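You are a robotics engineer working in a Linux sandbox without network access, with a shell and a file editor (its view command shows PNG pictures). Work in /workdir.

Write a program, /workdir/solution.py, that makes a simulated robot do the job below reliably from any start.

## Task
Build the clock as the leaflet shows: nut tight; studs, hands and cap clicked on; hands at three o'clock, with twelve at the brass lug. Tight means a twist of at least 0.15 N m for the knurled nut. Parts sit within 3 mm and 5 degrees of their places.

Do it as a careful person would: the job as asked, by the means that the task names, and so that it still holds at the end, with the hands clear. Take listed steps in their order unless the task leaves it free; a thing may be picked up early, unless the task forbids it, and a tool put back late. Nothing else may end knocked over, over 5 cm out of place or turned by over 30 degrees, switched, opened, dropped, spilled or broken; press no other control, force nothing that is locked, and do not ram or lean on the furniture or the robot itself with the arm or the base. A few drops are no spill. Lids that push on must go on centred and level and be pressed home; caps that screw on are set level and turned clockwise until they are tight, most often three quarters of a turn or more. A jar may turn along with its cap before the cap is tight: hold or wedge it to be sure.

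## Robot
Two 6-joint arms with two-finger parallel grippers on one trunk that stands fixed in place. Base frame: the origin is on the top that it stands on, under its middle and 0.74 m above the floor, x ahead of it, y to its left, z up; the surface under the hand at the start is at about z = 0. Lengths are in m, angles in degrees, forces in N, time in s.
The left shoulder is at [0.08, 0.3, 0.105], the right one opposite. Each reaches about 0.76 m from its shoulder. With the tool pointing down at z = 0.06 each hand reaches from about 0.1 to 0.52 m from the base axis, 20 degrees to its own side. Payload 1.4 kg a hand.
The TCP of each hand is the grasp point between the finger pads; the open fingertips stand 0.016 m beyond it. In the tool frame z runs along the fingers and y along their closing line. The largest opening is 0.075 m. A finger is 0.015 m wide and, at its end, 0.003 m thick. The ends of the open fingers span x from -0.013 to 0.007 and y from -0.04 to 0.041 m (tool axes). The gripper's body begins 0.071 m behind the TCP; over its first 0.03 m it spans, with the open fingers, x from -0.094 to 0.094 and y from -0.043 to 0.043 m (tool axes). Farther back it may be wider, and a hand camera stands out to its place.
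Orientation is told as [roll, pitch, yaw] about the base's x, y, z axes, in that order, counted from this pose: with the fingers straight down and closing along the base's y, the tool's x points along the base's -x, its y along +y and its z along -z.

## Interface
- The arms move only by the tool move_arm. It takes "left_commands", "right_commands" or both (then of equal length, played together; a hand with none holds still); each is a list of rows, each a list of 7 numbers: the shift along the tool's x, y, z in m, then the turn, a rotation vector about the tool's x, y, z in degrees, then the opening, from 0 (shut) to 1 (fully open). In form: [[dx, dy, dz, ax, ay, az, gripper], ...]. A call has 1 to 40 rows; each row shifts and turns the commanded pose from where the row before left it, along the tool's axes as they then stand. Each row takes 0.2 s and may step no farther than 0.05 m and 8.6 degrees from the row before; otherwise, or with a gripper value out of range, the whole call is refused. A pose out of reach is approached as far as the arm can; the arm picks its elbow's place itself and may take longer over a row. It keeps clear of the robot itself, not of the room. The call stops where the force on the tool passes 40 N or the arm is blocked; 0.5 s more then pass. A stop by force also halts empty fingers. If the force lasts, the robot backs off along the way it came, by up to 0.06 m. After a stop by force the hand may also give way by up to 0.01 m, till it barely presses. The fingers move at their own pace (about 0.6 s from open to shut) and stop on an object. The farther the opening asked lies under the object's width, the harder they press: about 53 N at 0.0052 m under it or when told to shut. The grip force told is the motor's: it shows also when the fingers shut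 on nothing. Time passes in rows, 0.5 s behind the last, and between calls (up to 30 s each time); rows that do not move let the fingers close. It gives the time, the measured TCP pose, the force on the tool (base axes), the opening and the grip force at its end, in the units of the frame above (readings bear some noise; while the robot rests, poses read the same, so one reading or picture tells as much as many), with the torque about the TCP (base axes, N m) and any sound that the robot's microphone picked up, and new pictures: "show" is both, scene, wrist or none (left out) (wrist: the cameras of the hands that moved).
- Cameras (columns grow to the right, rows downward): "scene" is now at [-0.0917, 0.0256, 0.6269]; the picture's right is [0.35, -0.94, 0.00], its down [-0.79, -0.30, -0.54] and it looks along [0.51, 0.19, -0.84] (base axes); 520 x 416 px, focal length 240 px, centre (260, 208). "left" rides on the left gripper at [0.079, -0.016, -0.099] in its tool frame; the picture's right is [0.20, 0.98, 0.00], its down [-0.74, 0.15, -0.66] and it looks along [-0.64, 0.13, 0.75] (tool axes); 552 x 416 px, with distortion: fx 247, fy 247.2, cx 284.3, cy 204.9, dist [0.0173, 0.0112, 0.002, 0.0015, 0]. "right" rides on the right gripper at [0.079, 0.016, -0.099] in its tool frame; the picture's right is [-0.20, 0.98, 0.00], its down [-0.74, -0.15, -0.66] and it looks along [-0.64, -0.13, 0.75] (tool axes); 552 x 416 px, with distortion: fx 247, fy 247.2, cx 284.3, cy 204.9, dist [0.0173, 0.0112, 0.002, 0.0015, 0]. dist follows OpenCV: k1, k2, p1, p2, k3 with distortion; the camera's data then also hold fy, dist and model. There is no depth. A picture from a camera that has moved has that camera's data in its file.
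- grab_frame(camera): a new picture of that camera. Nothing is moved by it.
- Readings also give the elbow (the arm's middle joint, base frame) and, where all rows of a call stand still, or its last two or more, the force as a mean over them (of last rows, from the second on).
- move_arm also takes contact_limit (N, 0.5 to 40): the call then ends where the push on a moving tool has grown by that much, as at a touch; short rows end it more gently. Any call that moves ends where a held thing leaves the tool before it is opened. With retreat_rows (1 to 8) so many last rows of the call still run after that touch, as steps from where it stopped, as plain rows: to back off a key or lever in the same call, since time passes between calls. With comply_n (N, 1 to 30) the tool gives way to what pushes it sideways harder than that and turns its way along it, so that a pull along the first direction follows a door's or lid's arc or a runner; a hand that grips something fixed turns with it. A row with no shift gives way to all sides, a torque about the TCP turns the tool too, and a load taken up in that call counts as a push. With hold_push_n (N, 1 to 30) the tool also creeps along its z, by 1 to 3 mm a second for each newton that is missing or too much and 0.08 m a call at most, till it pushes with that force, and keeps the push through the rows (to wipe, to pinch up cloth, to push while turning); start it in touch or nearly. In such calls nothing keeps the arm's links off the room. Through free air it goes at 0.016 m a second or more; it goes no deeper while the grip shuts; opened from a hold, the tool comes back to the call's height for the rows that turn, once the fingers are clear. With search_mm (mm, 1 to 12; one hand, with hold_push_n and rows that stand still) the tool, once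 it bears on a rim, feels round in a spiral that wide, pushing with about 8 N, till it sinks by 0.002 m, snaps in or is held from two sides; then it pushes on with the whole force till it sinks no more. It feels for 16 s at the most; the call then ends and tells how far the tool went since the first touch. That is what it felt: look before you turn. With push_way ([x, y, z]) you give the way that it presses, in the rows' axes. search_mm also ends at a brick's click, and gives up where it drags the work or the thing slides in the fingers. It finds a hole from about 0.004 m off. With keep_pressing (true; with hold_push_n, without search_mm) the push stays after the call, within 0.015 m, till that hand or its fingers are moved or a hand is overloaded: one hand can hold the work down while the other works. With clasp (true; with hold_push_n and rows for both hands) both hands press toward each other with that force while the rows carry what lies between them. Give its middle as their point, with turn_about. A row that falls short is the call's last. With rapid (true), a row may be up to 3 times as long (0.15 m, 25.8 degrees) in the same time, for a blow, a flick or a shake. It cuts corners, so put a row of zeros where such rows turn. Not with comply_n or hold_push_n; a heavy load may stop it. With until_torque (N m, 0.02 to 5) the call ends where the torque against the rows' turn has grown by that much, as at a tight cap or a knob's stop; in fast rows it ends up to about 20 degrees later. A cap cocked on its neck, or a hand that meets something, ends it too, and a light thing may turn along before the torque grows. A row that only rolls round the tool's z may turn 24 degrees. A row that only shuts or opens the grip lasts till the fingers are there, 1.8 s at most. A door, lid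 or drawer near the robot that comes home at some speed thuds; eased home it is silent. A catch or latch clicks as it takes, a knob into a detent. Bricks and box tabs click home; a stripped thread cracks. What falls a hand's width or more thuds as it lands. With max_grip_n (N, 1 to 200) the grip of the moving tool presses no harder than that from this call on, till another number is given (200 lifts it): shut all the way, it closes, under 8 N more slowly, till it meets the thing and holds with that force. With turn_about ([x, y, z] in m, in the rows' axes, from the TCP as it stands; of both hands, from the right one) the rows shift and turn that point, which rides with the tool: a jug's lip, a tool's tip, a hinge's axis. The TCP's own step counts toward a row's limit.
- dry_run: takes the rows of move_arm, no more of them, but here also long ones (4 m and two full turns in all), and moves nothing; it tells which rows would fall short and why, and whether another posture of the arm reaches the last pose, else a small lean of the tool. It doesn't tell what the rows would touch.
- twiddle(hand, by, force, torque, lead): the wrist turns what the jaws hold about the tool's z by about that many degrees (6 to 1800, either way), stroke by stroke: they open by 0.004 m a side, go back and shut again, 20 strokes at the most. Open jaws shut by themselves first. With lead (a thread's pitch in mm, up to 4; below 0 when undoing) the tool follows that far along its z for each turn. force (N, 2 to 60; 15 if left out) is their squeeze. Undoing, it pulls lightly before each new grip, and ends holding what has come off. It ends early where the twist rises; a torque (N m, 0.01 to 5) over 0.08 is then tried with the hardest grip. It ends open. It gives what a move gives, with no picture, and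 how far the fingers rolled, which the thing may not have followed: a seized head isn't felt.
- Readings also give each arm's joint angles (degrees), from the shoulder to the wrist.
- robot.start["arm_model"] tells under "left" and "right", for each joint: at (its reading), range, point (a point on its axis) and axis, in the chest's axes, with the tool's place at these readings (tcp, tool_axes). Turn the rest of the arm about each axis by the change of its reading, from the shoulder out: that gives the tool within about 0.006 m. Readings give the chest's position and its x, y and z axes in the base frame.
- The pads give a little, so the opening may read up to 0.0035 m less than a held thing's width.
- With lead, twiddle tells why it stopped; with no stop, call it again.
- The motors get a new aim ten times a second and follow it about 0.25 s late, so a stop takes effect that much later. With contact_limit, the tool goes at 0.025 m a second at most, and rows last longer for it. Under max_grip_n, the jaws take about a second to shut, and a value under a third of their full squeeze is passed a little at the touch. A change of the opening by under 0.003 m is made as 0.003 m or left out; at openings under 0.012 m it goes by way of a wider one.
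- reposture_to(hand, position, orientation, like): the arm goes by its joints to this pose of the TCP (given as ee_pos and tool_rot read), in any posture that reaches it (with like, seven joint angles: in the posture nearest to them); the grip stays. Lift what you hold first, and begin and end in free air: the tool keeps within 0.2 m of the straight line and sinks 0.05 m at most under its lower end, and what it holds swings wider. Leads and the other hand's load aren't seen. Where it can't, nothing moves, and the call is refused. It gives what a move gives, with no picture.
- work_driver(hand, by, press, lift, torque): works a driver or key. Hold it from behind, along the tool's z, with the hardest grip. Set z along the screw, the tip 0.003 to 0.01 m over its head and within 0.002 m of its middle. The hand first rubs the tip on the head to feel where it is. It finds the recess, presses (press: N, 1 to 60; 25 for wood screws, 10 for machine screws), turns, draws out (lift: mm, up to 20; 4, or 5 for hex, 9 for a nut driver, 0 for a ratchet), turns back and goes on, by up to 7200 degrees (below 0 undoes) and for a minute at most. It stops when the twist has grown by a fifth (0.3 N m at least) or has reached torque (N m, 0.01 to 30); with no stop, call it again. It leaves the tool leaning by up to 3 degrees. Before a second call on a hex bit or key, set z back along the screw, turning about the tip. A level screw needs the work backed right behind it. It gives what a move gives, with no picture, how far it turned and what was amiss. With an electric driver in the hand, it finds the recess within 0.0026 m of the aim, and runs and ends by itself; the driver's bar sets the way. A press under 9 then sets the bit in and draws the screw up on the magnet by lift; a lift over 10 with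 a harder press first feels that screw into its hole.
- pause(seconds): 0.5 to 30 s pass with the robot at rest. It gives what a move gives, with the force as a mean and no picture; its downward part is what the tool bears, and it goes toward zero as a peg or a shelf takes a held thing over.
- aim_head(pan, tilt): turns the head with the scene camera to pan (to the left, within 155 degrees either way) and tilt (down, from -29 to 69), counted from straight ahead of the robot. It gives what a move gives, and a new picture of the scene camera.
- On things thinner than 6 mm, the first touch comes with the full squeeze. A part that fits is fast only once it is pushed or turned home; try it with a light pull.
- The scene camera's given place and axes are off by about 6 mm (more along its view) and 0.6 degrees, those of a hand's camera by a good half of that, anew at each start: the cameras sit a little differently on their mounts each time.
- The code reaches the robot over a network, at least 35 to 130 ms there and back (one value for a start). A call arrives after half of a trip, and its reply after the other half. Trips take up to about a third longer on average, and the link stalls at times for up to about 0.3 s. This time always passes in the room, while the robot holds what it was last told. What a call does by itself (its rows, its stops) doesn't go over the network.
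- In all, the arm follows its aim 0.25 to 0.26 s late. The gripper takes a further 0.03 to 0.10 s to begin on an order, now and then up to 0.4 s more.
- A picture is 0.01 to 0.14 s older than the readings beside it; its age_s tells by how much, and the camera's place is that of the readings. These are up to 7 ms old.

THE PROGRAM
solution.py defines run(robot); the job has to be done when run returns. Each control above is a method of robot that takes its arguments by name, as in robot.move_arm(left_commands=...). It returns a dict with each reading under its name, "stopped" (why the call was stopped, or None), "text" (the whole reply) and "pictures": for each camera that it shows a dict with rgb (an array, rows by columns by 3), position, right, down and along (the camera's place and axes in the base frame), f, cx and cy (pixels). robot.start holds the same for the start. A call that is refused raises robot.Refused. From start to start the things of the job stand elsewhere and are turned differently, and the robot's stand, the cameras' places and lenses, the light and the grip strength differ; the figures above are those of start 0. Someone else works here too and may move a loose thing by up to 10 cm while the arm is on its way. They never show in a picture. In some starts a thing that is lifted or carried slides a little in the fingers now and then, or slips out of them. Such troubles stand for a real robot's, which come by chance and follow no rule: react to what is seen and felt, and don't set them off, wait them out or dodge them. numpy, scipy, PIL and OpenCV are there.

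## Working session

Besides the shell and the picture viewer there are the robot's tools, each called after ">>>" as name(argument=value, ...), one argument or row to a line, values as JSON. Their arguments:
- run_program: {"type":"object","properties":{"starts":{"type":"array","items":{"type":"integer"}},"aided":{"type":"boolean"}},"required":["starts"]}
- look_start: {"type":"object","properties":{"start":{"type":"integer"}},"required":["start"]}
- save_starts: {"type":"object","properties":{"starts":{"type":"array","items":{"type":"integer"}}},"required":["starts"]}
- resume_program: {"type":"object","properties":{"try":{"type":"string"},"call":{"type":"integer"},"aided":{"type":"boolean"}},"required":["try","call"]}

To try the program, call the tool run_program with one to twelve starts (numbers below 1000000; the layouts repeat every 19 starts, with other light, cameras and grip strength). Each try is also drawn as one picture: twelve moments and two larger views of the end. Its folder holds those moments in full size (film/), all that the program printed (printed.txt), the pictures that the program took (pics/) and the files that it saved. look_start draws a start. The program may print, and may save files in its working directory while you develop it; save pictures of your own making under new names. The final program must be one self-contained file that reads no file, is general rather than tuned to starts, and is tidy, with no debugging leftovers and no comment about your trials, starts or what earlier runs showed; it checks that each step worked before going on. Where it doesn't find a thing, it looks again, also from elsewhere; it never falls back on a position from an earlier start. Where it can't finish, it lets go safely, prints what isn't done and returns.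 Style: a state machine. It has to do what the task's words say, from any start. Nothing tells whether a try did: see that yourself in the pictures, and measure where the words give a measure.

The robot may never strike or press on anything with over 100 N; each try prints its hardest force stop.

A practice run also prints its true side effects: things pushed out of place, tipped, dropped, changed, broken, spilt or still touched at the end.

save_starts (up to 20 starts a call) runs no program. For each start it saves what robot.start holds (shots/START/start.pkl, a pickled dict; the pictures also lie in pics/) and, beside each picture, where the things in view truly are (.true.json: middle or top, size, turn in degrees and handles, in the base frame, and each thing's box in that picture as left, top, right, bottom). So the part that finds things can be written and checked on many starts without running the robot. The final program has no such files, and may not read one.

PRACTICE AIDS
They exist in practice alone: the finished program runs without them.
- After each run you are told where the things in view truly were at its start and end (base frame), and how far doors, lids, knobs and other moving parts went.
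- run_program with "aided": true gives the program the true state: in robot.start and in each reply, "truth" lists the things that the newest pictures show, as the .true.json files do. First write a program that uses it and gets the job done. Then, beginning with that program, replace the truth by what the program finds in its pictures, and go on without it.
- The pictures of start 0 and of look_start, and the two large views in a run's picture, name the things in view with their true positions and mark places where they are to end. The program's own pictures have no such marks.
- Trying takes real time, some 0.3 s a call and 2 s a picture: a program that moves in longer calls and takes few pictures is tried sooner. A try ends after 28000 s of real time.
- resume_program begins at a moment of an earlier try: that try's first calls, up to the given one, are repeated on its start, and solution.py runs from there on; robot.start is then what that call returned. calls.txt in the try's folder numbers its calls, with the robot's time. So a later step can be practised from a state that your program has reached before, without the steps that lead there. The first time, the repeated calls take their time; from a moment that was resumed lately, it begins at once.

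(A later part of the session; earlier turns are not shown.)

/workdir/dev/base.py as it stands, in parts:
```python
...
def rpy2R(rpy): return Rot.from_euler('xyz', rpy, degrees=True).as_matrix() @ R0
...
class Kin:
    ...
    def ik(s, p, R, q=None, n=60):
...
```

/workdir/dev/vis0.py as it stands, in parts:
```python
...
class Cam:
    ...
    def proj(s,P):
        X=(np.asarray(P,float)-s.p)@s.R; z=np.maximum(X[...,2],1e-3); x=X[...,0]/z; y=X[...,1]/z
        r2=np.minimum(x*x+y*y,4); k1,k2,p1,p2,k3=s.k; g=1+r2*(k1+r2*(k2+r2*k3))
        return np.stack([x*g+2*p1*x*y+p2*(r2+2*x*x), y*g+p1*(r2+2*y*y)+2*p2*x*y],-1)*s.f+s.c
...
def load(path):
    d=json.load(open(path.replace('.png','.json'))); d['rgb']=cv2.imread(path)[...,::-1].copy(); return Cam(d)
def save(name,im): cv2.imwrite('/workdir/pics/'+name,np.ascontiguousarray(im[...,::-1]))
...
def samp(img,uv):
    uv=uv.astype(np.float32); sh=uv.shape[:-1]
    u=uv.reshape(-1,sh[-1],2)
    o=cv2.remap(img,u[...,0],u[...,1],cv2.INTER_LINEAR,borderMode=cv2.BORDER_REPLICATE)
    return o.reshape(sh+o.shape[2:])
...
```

View /workdir/pics/a.png

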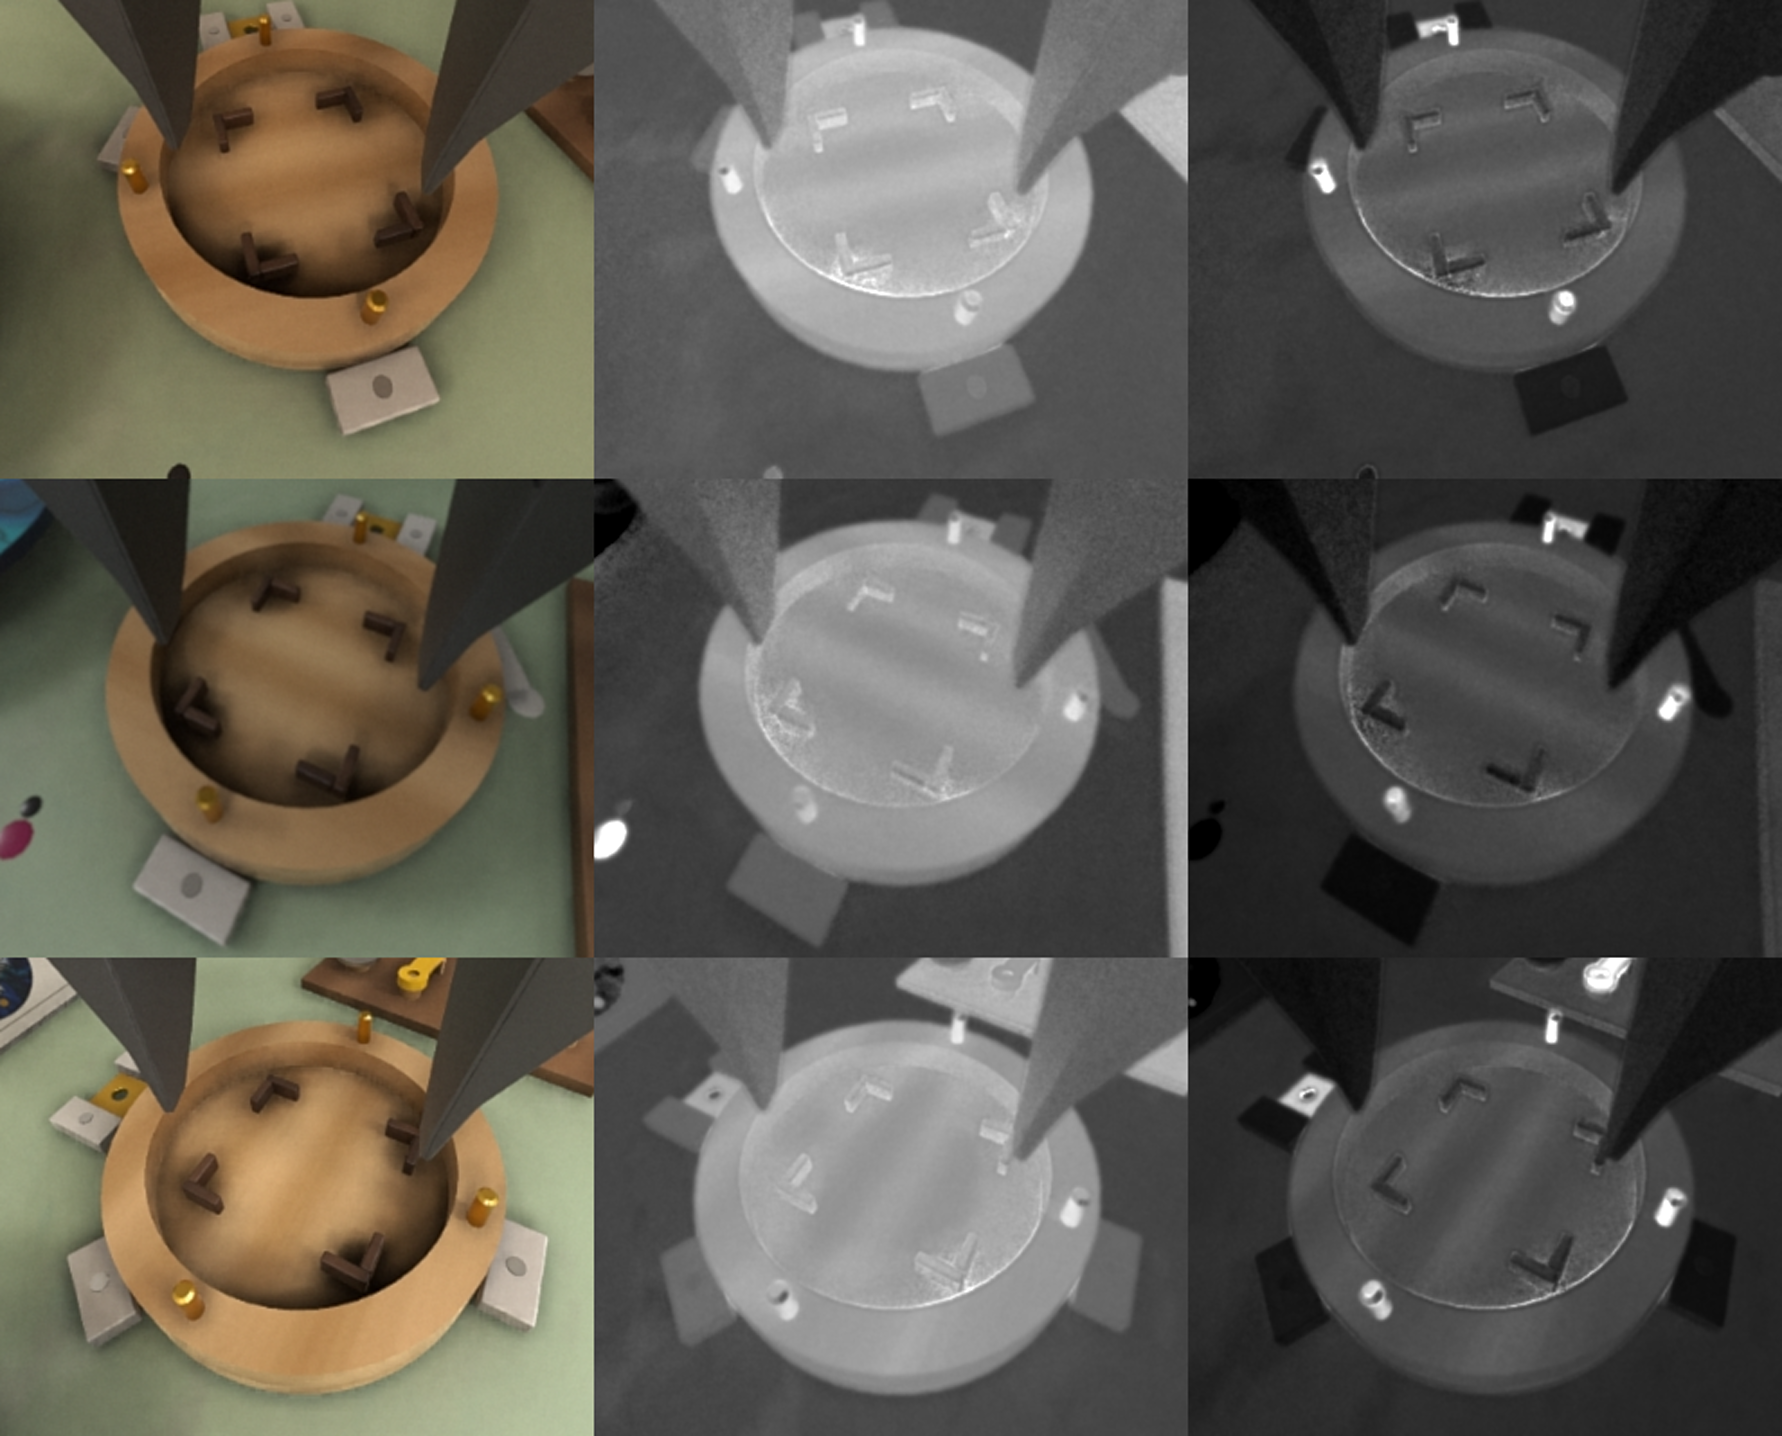

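```bash
cd /workdir && cat > /tmp/t.py <<'EOF'
import sys; sys.path.insert(0,'/workdir/dev')
from vis0 import *
d=pickle.load(open('/workdir/runs/004_start0/log.pkl','rb'))
cs=[]
for e in d['R']:
    if 'right' in e['rep']['pictures']:
        c=Cam(e['rep']['pictures']['right']); tp=np.array(e['rep']['right_ee_pos']); tR=rpy2R(e['rep']['right_tool_rot'])
        c.p=tR.T@(c.p-tp); c.R=tR.T@c.R; c.o=e['rep']['right_opening']; cs.append(c)
print(cs[-1].p, cs[-1].R.T, [c.o for c in cs])
for c in cs[-5:]:
    b=c.rgb.astype(float); m=((b.max(2)<75)&(b[...,1]-b[...,0]<14)).astype(np.uint8)
    m=cv2.morphologyEx(m,cv2.MORPH_OPEN,np.ones((3,3)))
    k=max(cv2.findContours(m,cv2.RETR_EXTERNAL,cv2.CHAIN_APPROX_NONE)[0],key=len)
    print(c.o,cv2.approxPolyDP(k,1.5,True).reshape(-1,2).tolist())
# epipolar-rectified views: angle about tool y vs y/rho
ims=[]
for c in (cs[-5],cs[-3],cs[-1]):
    a=np.radians(np.arange(25,80,0.1)); t=np.arange(-0.9,0.7,0.002)
    A,Tt=np.meshgrid(a,t,indexing='ij')
    D=np.stack([-np.sin(A),Tt,np.cos(A)],-1)
    uv=c.proj(c.p+D*0.1).astype(np.float32)
    ims.append(cv2.remap(c.rgb,uv[...,0],uv[...,1],cv2.INTER_CUBIC))
save('a.png',np.clip(np.vstack(ims)*1.6,0,255).astype(np.uint8))
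EOF
python3 /tmp/t.py
```

```text
[ 0.0795073   0.01717256 -0.09956055] [[-0.2030727   0.97916366  0.00008549]
 [-0.73905104 -0.1532175  -0.65599387]
 [-0.64231226 -0.13327763  0.75476621]] [0.0749, 0.0749, 0.0749, 0.0749, 0.0749, 0.0749, 0.0749, 0.0749, 0.056, 0.0381, 0.023, 0.0109, 0.0]
0.056 [[336, 0], [325, 0], [340, 110], [348, 155], [343, 159], [343, 174], [373, 307], [366, 317], [372, 322], [372, 312], [374, 312], [380, 335], [378, 337], [329, 341], [324, 329], [322, 316], [316, 310], [305, 309], [262, 314], [258, 312], [247, 195], [241, 179], [237, 179], [218, 215], [162, 286], [136, 345], [137, 349], [166, 367], [160, 394], [172, 401], [169, 415], [452, 415], [442, 392], [457, 372], [453, 368], [460, 367], [461, 358], [456, 362], [451, 361], [447, 356], [447, 350], [455, 342], [455, 334], [482, 289], [482, 286], [476, 286], [477, 284], [482, 284], [482, 282], [463, 255], [466, 252], [470, 252], [481, 267], [493, 266], [495, 253], [483, 258], [481, 254], [484, 247], [496, 249], [499, 232], [493, 231], [498, 230], [498, 228], [490, 220], [428, 232], [370, 188], [353, 165], [356, 162]]
0.0381 [[499, 229], [491, 220], [484, 220], [432, 230], [417, 235], [413, 241], [408, 242], [347, 188], [332, 164], [327, 162], [326, 171], [331, 201], [358, 327], [354, 326], [351, 311], [342, 306], [275, 312], [262, 193], [257, 177], [253, 175], [237, 210], [185, 281], [170, 319], [162, 347], [173, 354], [169, 356], [170, 362], [165, 369], [164, 381], [160, 391], [162, 396], [172, 401], [169, 415], [452, 415], [442, 388], [449, 378], [456, 373], [455, 369], [460, 367], [461, 358], [456, 362], [446, 359], [445, 362], [442, 356], [442, 349], [433, 337], [435, 334], [438, 334], [441, 340], [445, 340], [450, 345], [454, 345], [456, 340], [446, 329], [443, 331], [441, 326], [434, 324],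 [446, 295], [447, 285], [437, 267], [427, 258], [426, 249], [429, 246], [440, 244], [443, 246], [444, 274], [466, 270], [459, 258], [466, 252], [470, 252], [481, 267], [494, 265], [496, 252], [482, 257], [482, 249], [484, 247], [496, 249]]
0.023 [[462, 358], [457, 363], [444, 362], [443, 350], [433, 339], [435, 337], [434, 331], [437, 330], [441, 342], [446, 342], [451, 348], [457, 345], [457, 342], [451, 334], [442, 328], [428, 327], [420, 334], [411, 335], [408, 333], [420, 292], [412, 268], [385, 245], [331, 192], [316, 164], [313, 164], [312, 169], [318, 205], [339, 305], [287, 310], [274, 188], [270, 174], [265, 173], [253, 206], [200, 286], [184, 341], [185, 345], [192, 352], [169, 355], [170, 361], [164, 372], [164, 381], [160, 394], [172, 401], [169, 415], [452, 415], [445, 395], [441, 390], [447, 381], [460, 370]]
0.0109 [[276, 171], [263, 208], [224, 268], [214, 288], [202, 342], [210, 350], [170, 354], [169, 356], [170, 362], [166, 367], [160, 391], [161, 395], [172, 401], [169, 415], [452, 415], [441, 390], [447, 381], [457, 374], [454, 370], [460, 369], [462, 359], [456, 364], [450, 361], [444, 362], [443, 351], [433, 339], [435, 337], [434, 331], [437, 330], [439, 332], [438, 336], [440, 336], [442, 328], [428, 327], [416, 335], [409, 335], [396, 305], [398, 291], [390, 271], [319, 196], [305, 167], [301, 167], [301, 176], [328, 306], [314, 309], [298, 309], [286, 199], [280, 172]]
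0.0 [[288, 169], [279, 201], [240, 267], [231, 287], [222, 340], [229, 348], [227, 350], [171, 354], [169, 356], [170, 362], [166, 367], [160, 392], [161, 395], [172, 401], [169, 415], [452, 415], [441, 390], [447, 381], [457, 374], [454, 369], [460, 369], [462, 359], [456, 364], [449, 361], [444, 362], [443, 351], [439, 346], [442, 328], [434, 327], [431, 324], [429, 316], [417, 300], [375, 301], [375, 293], [368, 273], [308, 203], [293, 169]]
```

View /workdir/pics/a.png

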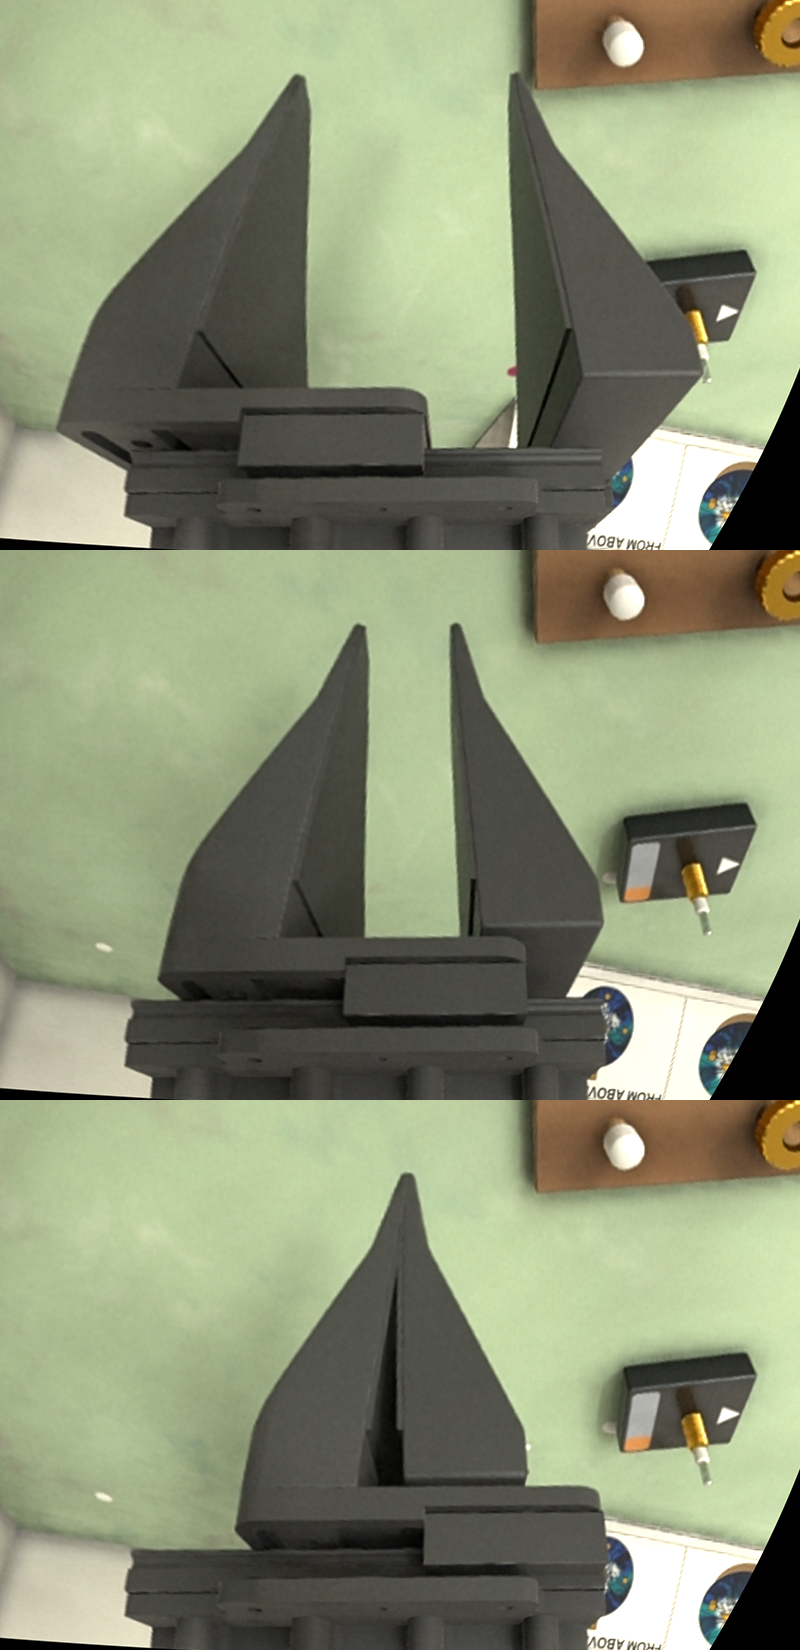

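```bash
cd /workdir && cat > /tmp/t.py <<'EOF'
import sys; sys.path.insert(0,'/workdir/dev')
from vis0 import *
d=pickle.load(open('/workdir/runs/004_start0/log.pkl','rb'))
cs=[]
for e in d['R']:
    if 'right' in e['rep']['pictures']:
        c=Cam(e['rep']['pictures']['right']); tp=np.array(e['rep']['right_ee_pos']); tR=rpy2R(e['rep']['right_tool_rot'])
        c.p=tR.T@(c.p-tp); c.R=tR.T@c.R; c.o=e['rep']['right_opening']; cs.append(c)
cs=cs[-5:-1]
t=np.arange(-0.9,0.7,0.0005)
for a in [32.6,33,33.5,34,35,36,37,38,39,40,42,45,48,52,55,58,61]:
    E=[]
    for c in cs:
        A=np.radians(a); D=np.stack([-np.sin(A)+0*t,t,np.cos(A)+0*t],-1)
        g=samp(c.rgb.astype(np.float32),c.proj(c.p+D*0.1)[None])[0][:,1]
        m=g<95; k=np.flatnonzero(m[1:]!=m[:-1]); mid=np.searchsorted(t,-0.085)
        l=k[k<mid][-2:]; r=k[k>mid][:2]
        E.append(t[np.r_[l,r]] if len(l)==2 and len(r)==2 else [np.nan]*4)
    E=np.array(E); o=np.array([c.o for c in cs]); out=[]
    for j,sg in enumerate((-1,-1,1,1)):
        ok=np.isfinite(E[:,j])&(o>0.02 if j==3 or a>50 else True)&((o<0.05) if (j==3 and a>48) else True)
        if ok.sum()<2: continue
        k,b=np.polyfit(sg*o[ok]/2,E[ok,j],1); rho=1/k
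        out.append(np.round(1000*(cs[0].p+rho*np.array([-np.sin(A),b,np.cos(A)])),1))
    print(a,*out)
EOF
python3 /tmp/t.py
```

```text
32.6 [ 6.6  2.3 14.7] [ 7.2  5.9 13.8] [ 5.6  5.6 16.2] [ 65.7   4.3 -77.8]
33 [ 6.5  2.  13.1] [ 4.9  5.5 15.5] [ 5.1  5.5 15.2] [ 62.7   4.6 -73.5]
33.5 [ 6.6  1.7 10.7] [ 4.2  5.8 14.4] [ 4.1  5.5 14.5] [ 58.4   5.1 -67.5]
34 [6.2 1.2 9.2] [ 2.5  5.7 14.8] [ 3.3  5.4 13.6] [ 50.9   5.9 -57. ]
35 [6.2 0.5 5.2] [-0.8  5.6 15.2] [ 1.5  5.3 12. ] [ 7.4 10.6  3.5]
36 [ 6.5 -0.   1. ] [-3.3  5.8 14.6] [-1.3  5.3 11.8] [ 7.3 11.3 -0. ]
37 [ 6.1 -0.8 -2. ] [-5.9  5.6 13.9] [-3.7  5.4 11. ] [ 6.6 12.  -2.8]
38 [ 6.3 -1.3 -5.8] [-7.3  5.7 11.6] [-5.3  5.5  9.1] [ 6.6 12.6 -6.1]
39 [ 6.6 -1.8 -9.5] [-8.5  5.9  9.2] [-7.3  5.5  7.7] [ 6.8 13.1 -9.7]
40 [  6.2  -2.8 -12.1] [-10.8   5.7   8.1] [-9.4  5.6  6.5] [  7.   13.9 -13.1]
42 [  6.5  -5.1 -18.4] [-14.2   5.8   4.6] [-13.8   5.7   4.1] [  7.   16.4 -19. ]
45 [  6.1  -8.7 -26.2] [-18.8   5.8  -1.3] [-19.    6.   -1.1] [  7.   19.8 -27.1]
48 [  5.5 -12.  -33. ] [-23.1   5.7  -7.3] [-24.    6.4  -6.4] [  6.9  22.9 -34.3]
52 [  5.4 -15.7 -41.8] [-30.7   5.1 -13.6] [-29.8   6.8 -14.3] [  9.9  25.7 -45.3]
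55 [  5.  -18.2 -47.6] [-35.6   4.9 -19.1] [-35.1   7.2 -19.5] [ 19.6  25.1 -57.8]
58 [  3.7 -19.9 -52.4] [-40.6   4.7 -24.7] [-40.6   7.6 -24.7] [-144.7  100.    40.4]
61 [  4.1 -19.5 -58. ] [-46.7   4.2 -29.8] [-45.    8.  -30.8] [  6.1  31.5 -59.1]
```

```bash
cd /workdir && cat > dev/layouts.py <<'EOF'
import json,numpy as np
def layout(i):
    d={}
    for c in ['scene','left','right']:
        for t in json.load(open(f'/workdir/shots/{i}/pics/000_{c}.true.json'))['things']:
            d.setdefault(t['name'],t)
    return d
EOF
cat > /tmp/t.py <<'EOF'
import sys; sys.path.insert(0,'/workdir/dev')
from base import *
from layouts import *
s=pickle.load(open('/workdir/shots/0/start.pkl','rb'))
print(layout(1)['drying puck'])
K=Kin(s,'left')
def sideR(psi,alpha,sg):
    a=np.radians(alpha); p=np.radians(psi)
    z=np.array([np.cos(p)*np.cos(a),np.sin(p)*np.cos(a),-np.sin(a)]); x=sg*np.array([-np.sin(p),np.cos(p),0]); return np.c_[x,np.cross(z,x),z]
def best(p,R):
    w=p+R@np.array([-0.044,0,-0.17]); az=-np.arctan2(w[1]-.3,w[0]-.06); b=(None,-99)
    for q4 in (1.0,0):
      for q5 in (0.6,2.5):
        for q6 in (-1.3,1.3):
            q,m=K.ik(p,R,[az,.2,2,q4,q5,q6],30)
            if m>b[1]: b=q,m
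    return b
P=list(range(-150,151,15))
print('      ',' '.join(f'{p:4d}' for p in P))
def row(name,c,z,al):
    for sg in (1,-1):
        o=[]
        for psi in P:
            u=np.array([np.cos(np.radians(psi)),np.sin(np.radians(psi)),0]); q,m=best(np.array([*c,z])-0.087*u,sideR(psi,al,sg))
            o.append('   .' if m<0 else f'{m:4.0f}')
        print(f'{name:4s}{sg:+d}',' '.join(o),np.round(c,3))
for i in (0,3,7,1,11,13):
    row(f'f{i}',layout(i)['poured clock face']['centre'][:2],0.034,10)
for c in ((0.287,0.15),(0.337,0.15),(0.337,0.1),(0.287,0.05)):
    row('case',c,0.06,5)
EOF
python3 /tmp/t.py
```

```text
{'name': 'drying puck', 'centre': [0.325, 0.348, 0.015], 'size': [0.08, 0.08, 0.03], 'yaw': -102.0, 'tilt': 0, 'foot_top_z': [0.0, 0.03]}
       -150 -135 -120 -105  -90  -75  -60  -45  -30  -15    0   15   30   45   60   75   90  105  120  135  150
f0  +1    .    .    .    .    .    .    .    .    7   16    .    7   12   19   11    2    .    .    .    .    . [0.239 0.381]
f0  -1    .    .    .    .    .    .    .    .    0    9   18    6    .   10   18    9    1    .    .    .    . [0.239 0.381]
f3  +1    .    .    .    .    .    .    1    8   15    .   13   17   12    5    .    .    .    .    .    .    . [0.22 0.31]
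f3  -1    .    .    .    .    .    .    .    2    9   15    .    0   17   11    5    .    .    .    .    .    . [0.22 0.31]
f7  +1    .    .    .    .    .    5   12   17    .   12   16    9    2    .    .    .    .    .    .    .    . [0.22  0.245]
f7  -1    .    .    .    .    .    .    6   13   19    5    .   16    9    1    .    .    .    .    .    .    . [0.22  0.245]
f1  +1    .    .    .    .    .    .    .    9    1    .    .    .    6   11    9    .    .    .    .    .    . [0.325 0.348]
f1  -1    .    .    .    .    .    .    .    2   13    8    .    .    .    .    8    0    .    .    .    .    . [0.325 0.348]
f11 +1    .    .    .    .    .    .    .    .    .    .    .    .    .   10    9    .    .    .    .    .    . [0.387 0.367]
f11 -1    .    .    .    .    .    .    .    8    8    8    .    .    .    .    .    2    .    .    .    .    . [0.387 0.367]
f13 +1    .    .    .    .    .    .    .    .    .    .    .    .    0    8   12    .    .    .    .    .    . [0.375 0.345]
f13 -1    .    .    .    .    .    .    .   13    8    2    .    .    .    .    .    .    .    .    .    .    . [0.375 0.345]
case+1    .    .    .    .    .   10    .    .    .    0    7    .    .    .    .    .    .    .    .    .    . [0.287 0.15 ]
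case-1    .    .    .    .    .    4    4    .    .    .    8    4    .    .    .    .    .    .    .    .    . [0.287 0.15 ]
case+1    .    .    .    .    .    4    .    .    .    .    7    5    .    .    .    .    .    .    .    .    . [0.337 0.15 ]
case-1    .    .    .    .    .    7    5    .    .    .    .    .    .    .    .    .    .    .    .    .    . [0.337 0.15 ]
case+1    .    .    .    .    2    .    .    .    .    .    6    5    .    .    .    .    .    .    .    .    . [0.337 0.1  ]
case-1    .    .    .    .    .    4    .    .    .    .    .    0    .    .    .    .    .    .    .    .    . [0.337 0.1  ]
case+1    .    .    .    .    .    .    .    .    .    7    5    .    .    .    .    .    .    .    .    .    . [0.287 0.05 ]
case-1    .    .    .    .    3    7    .    .    .    .    .    .    .    .    .    .    .    .    .    .    . [0.287 0.05 ]
```

```bash
cd /workdir && cat > /tmp/t.py <<'EOF'
import sys; sys.path.insert(0,'/workdir/dev')
from base import *
from layouts import *
s=pickle.load(open('/workdir/shots/0/start.pkl','rb'))
K=Kin(s,'right')
def sideR(psi,alpha,sg):
    a=np.radians(alpha); p=np.radians(psi)
    z=np.array([np.cos(p)*np.cos(a),np.sin(p)*np.cos(a),-np.sin(a)]); x=sg*np.array([-np.sin(p),np.cos(p),0]); return np.c_[x,np.cross(z,x),z]
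def best(p,R):
    w=p+R@np.array([-0.044,0,-0.17]); az=np.arctan2(w[1]+.3,w[0]-.06); b=(None,-99)
    for q4 in (0.6,-0.5):
      for q5 in (1,2.2):
        for q6 in (-1.3,1.3):
            q,m=K.ik(p,R,[az,.6,1.5,q4,q5,q6],25)
            if m>b[1]: b=q,m
            if m>0: return b
    return b
P=list(range(-15,151,15))
print('      ',' '.join(f'{p:4d}' for p in P))
def row(name,c,z,al):
    for sg in (1,-1):
        o=[]
        for psi in P:
            u=np.array([np.cos(np.radians(psi)),np.sin(np.radians(psi)),0]); q,m=best(np.array([*c,z])-0.087*u,sideR(psi,al,sg))
            o.append('   .' if m<0 else f'{m:4.0f}')
            if psi==60: q60=q
        print(f'{name:4s}{sg:+d}',' '.join(o),np.round(c,3),al,None if q60 is None else np.degrees(q60).round())
for i in (0,3,7,1,11,13):
    row(f'f{i}',layout(i)['poured clock face']['centre'][:2],0.034,18)
    row(f'f{i}',layout(i)['poured clock face']['centre'][:2],0.08,0)
for c in ((0.287,0.15),(0.337,0.15),(0.337,0.1),(0.287,0.05)):
    row('case',c,0.06,5)
EOF
python3 /tmp/t.py
```

```text
        -15    0   15   30   45   60   75   90  105  120  135  150
f0  +1    .    .    .    .   13   22   30   37   44    .    .    . [0.239 0.381] 18 [ 78.  46. 103. -40. 107.  96.]
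f0  -1    .    .    .    .   43   37   30   23   14    .    .    . [0.239 0.381] 18 [ 88.  51.  92. -33. 116. -81.]
f0  +1    .    .    8   26   26   22   23   28   28   23    .    . [0.239 0.381] 0 [ 78.  49. 107. -66. 108.  90.]
f0  -1    .    .    .   22   28   28   23   22   26   27    8    . [0.239 0.381] 0 [ 88.  54.  95. -59. 118. -90.]
f3  +1    .    .    .    .   12   22   30   38   42   27    .    . [0.22 0.31] 18 [ 79.  36. 125. -51. 108.  96.]
f3  -1    .    .    .   26   41   38   30   22   13    .    .    . [0.22 0.31] 18 [ 90.  40. 114. -44. 118. -80.]
f3  +1    .    .    5   22   14   10   11   16   25   20    4    . [0.22 0.31] 0 [ 79.  40. 127. -78. 109.  90.]
f3  -1    .    .    4   19   25   16   11   10   14   22    5    . [0.22 0.31] 0 [ 91.  44. 117. -72. 121. -90.]
f7  +1    .    .    .    .   12   23   28   37   37   23    4    . [0.22  0.245] 18 [ 76.  28. 141. -60. 106.  95.]
f7  -1    .    .   17   25   40   35   27   21   10    .    .    . [0.22  0.245] 18 [ 90.  32. 132. -53. 118. -80.]
f7  +1    .    .    3   11    4    0    1    7   16   15    .    . [0.22  0.245] 0 [ 77.  34. 143. -88. 107.  90.]
f7  -1    .    .    3   18   14    6    1    0    5   13    0    . [0.22  0.245] 0 [ 91.  37. 135. -82. 121. -90.]
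f1  +1    .    .    .    7   18   26   33   41   36    .    .    . [0.325 0.348] 18 [ 66.  45. 105. -42.  96.  92.]
f1  -1    .    .    .   35   42   33   26   18    7    .    .    . [0.325 0.348] 18 [ 77.  48.  99. -38. 106. -85.]
f1  +1    .    .   16   28   23   21   24   28   28    .    .    . [0.325 0.348] 0 [ 67.  48. 108. -67.  97.  90.]
f1  -1    .    .    .   28   28   25   21   23   28   17    .    . [0.325 0.348] 0 [ 77.  51. 103. -63. 107. -90.]
f11 +1    .    .    .   11   20   28   35   43    .    .    .    . [0.387 0.367] 18 [ 61.  52.  90. -35.  91.  90.]
f11 -1    .    .    .   36   39   31   24   16    4    .    .    . [0.387 0.367] 18 [ 71.  54.  87. -32. 100. -87.]
f11 +1    .    .   23   28   28   28   28   28    .    .    .    . [0.387 0.367] 0 [ 61.  55.  94. -59.  91.  90.]
f11 -1    .    .    .   28   28   28   28   28   28   14    .    . [0.387 0.367] 0 [ 71.  56.  91. -57. 101. -90.]
f13 +1    .    .    .   11   20   28   35   44   25    .    .    . [0.375 0.345] 18 [ 61.  48.  99. -39.  91.  90.]
f13 -1    .    .    .   40   39   32   24   16    4    .    .    . [0.375 0.345] 18 [ 71.  50.  96. -37. 101. -86.]
f13 +1    .    4   22   28   25   25   28   28   27    .    .    . [0.375 0.345] 0 [ 61.  51. 102. -63.  91.  90.]
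f13 -1    .    .    .   28   28   27   24   27   28   13    .    . [0.375 0.345] 0 [ 71.  52.  99. -61. 101. -90.]
case+1    .    .    9    6    .    .    1   14   17    4    .    . [0.287 0.15 ] 5 [ 56.  31. 158. -94.  86.  90.]
case-1    .    .   10   21    6    .    .    0   16    .    .    . [0.287 0.15 ] 5 [ 76.  31. 156. -91. 106. -89.]
case+1    .    .   16    5    .    0    8   21   13    3    .    . [0.337 0.15 ] 5 [ 48.  32. 151. -88.  78.  89.]
case-1    .    4   17   18    6    .    .    8   13    .    .    . [0.337 0.15 ] 5 [ 66.  32. 152. -89.  96. -89.]
case+1    .    .   13    .    .    .    5   21    8    .    .    . [0.337 0.1  ] 5 [ 40.  30. 159. -94.  70.  88.]
case-1    .    4   17   10    .    .    .    5    3    .    .    . [0.337 0.1  ] 5 [ 61.  30. 162. -97.  91. -90.]
case+1    .    .    8    .    .    .    .   14    5    .    .    . [0.287 0.05 ] 5 [  38.   33.  175. -112.   68.   88.]
case-1    .    4    9    5    .    .    .    .    .    .    .    . [0.287 0.05 ] 5 [  68.   36.  177. -118.   98.  -89.]
```

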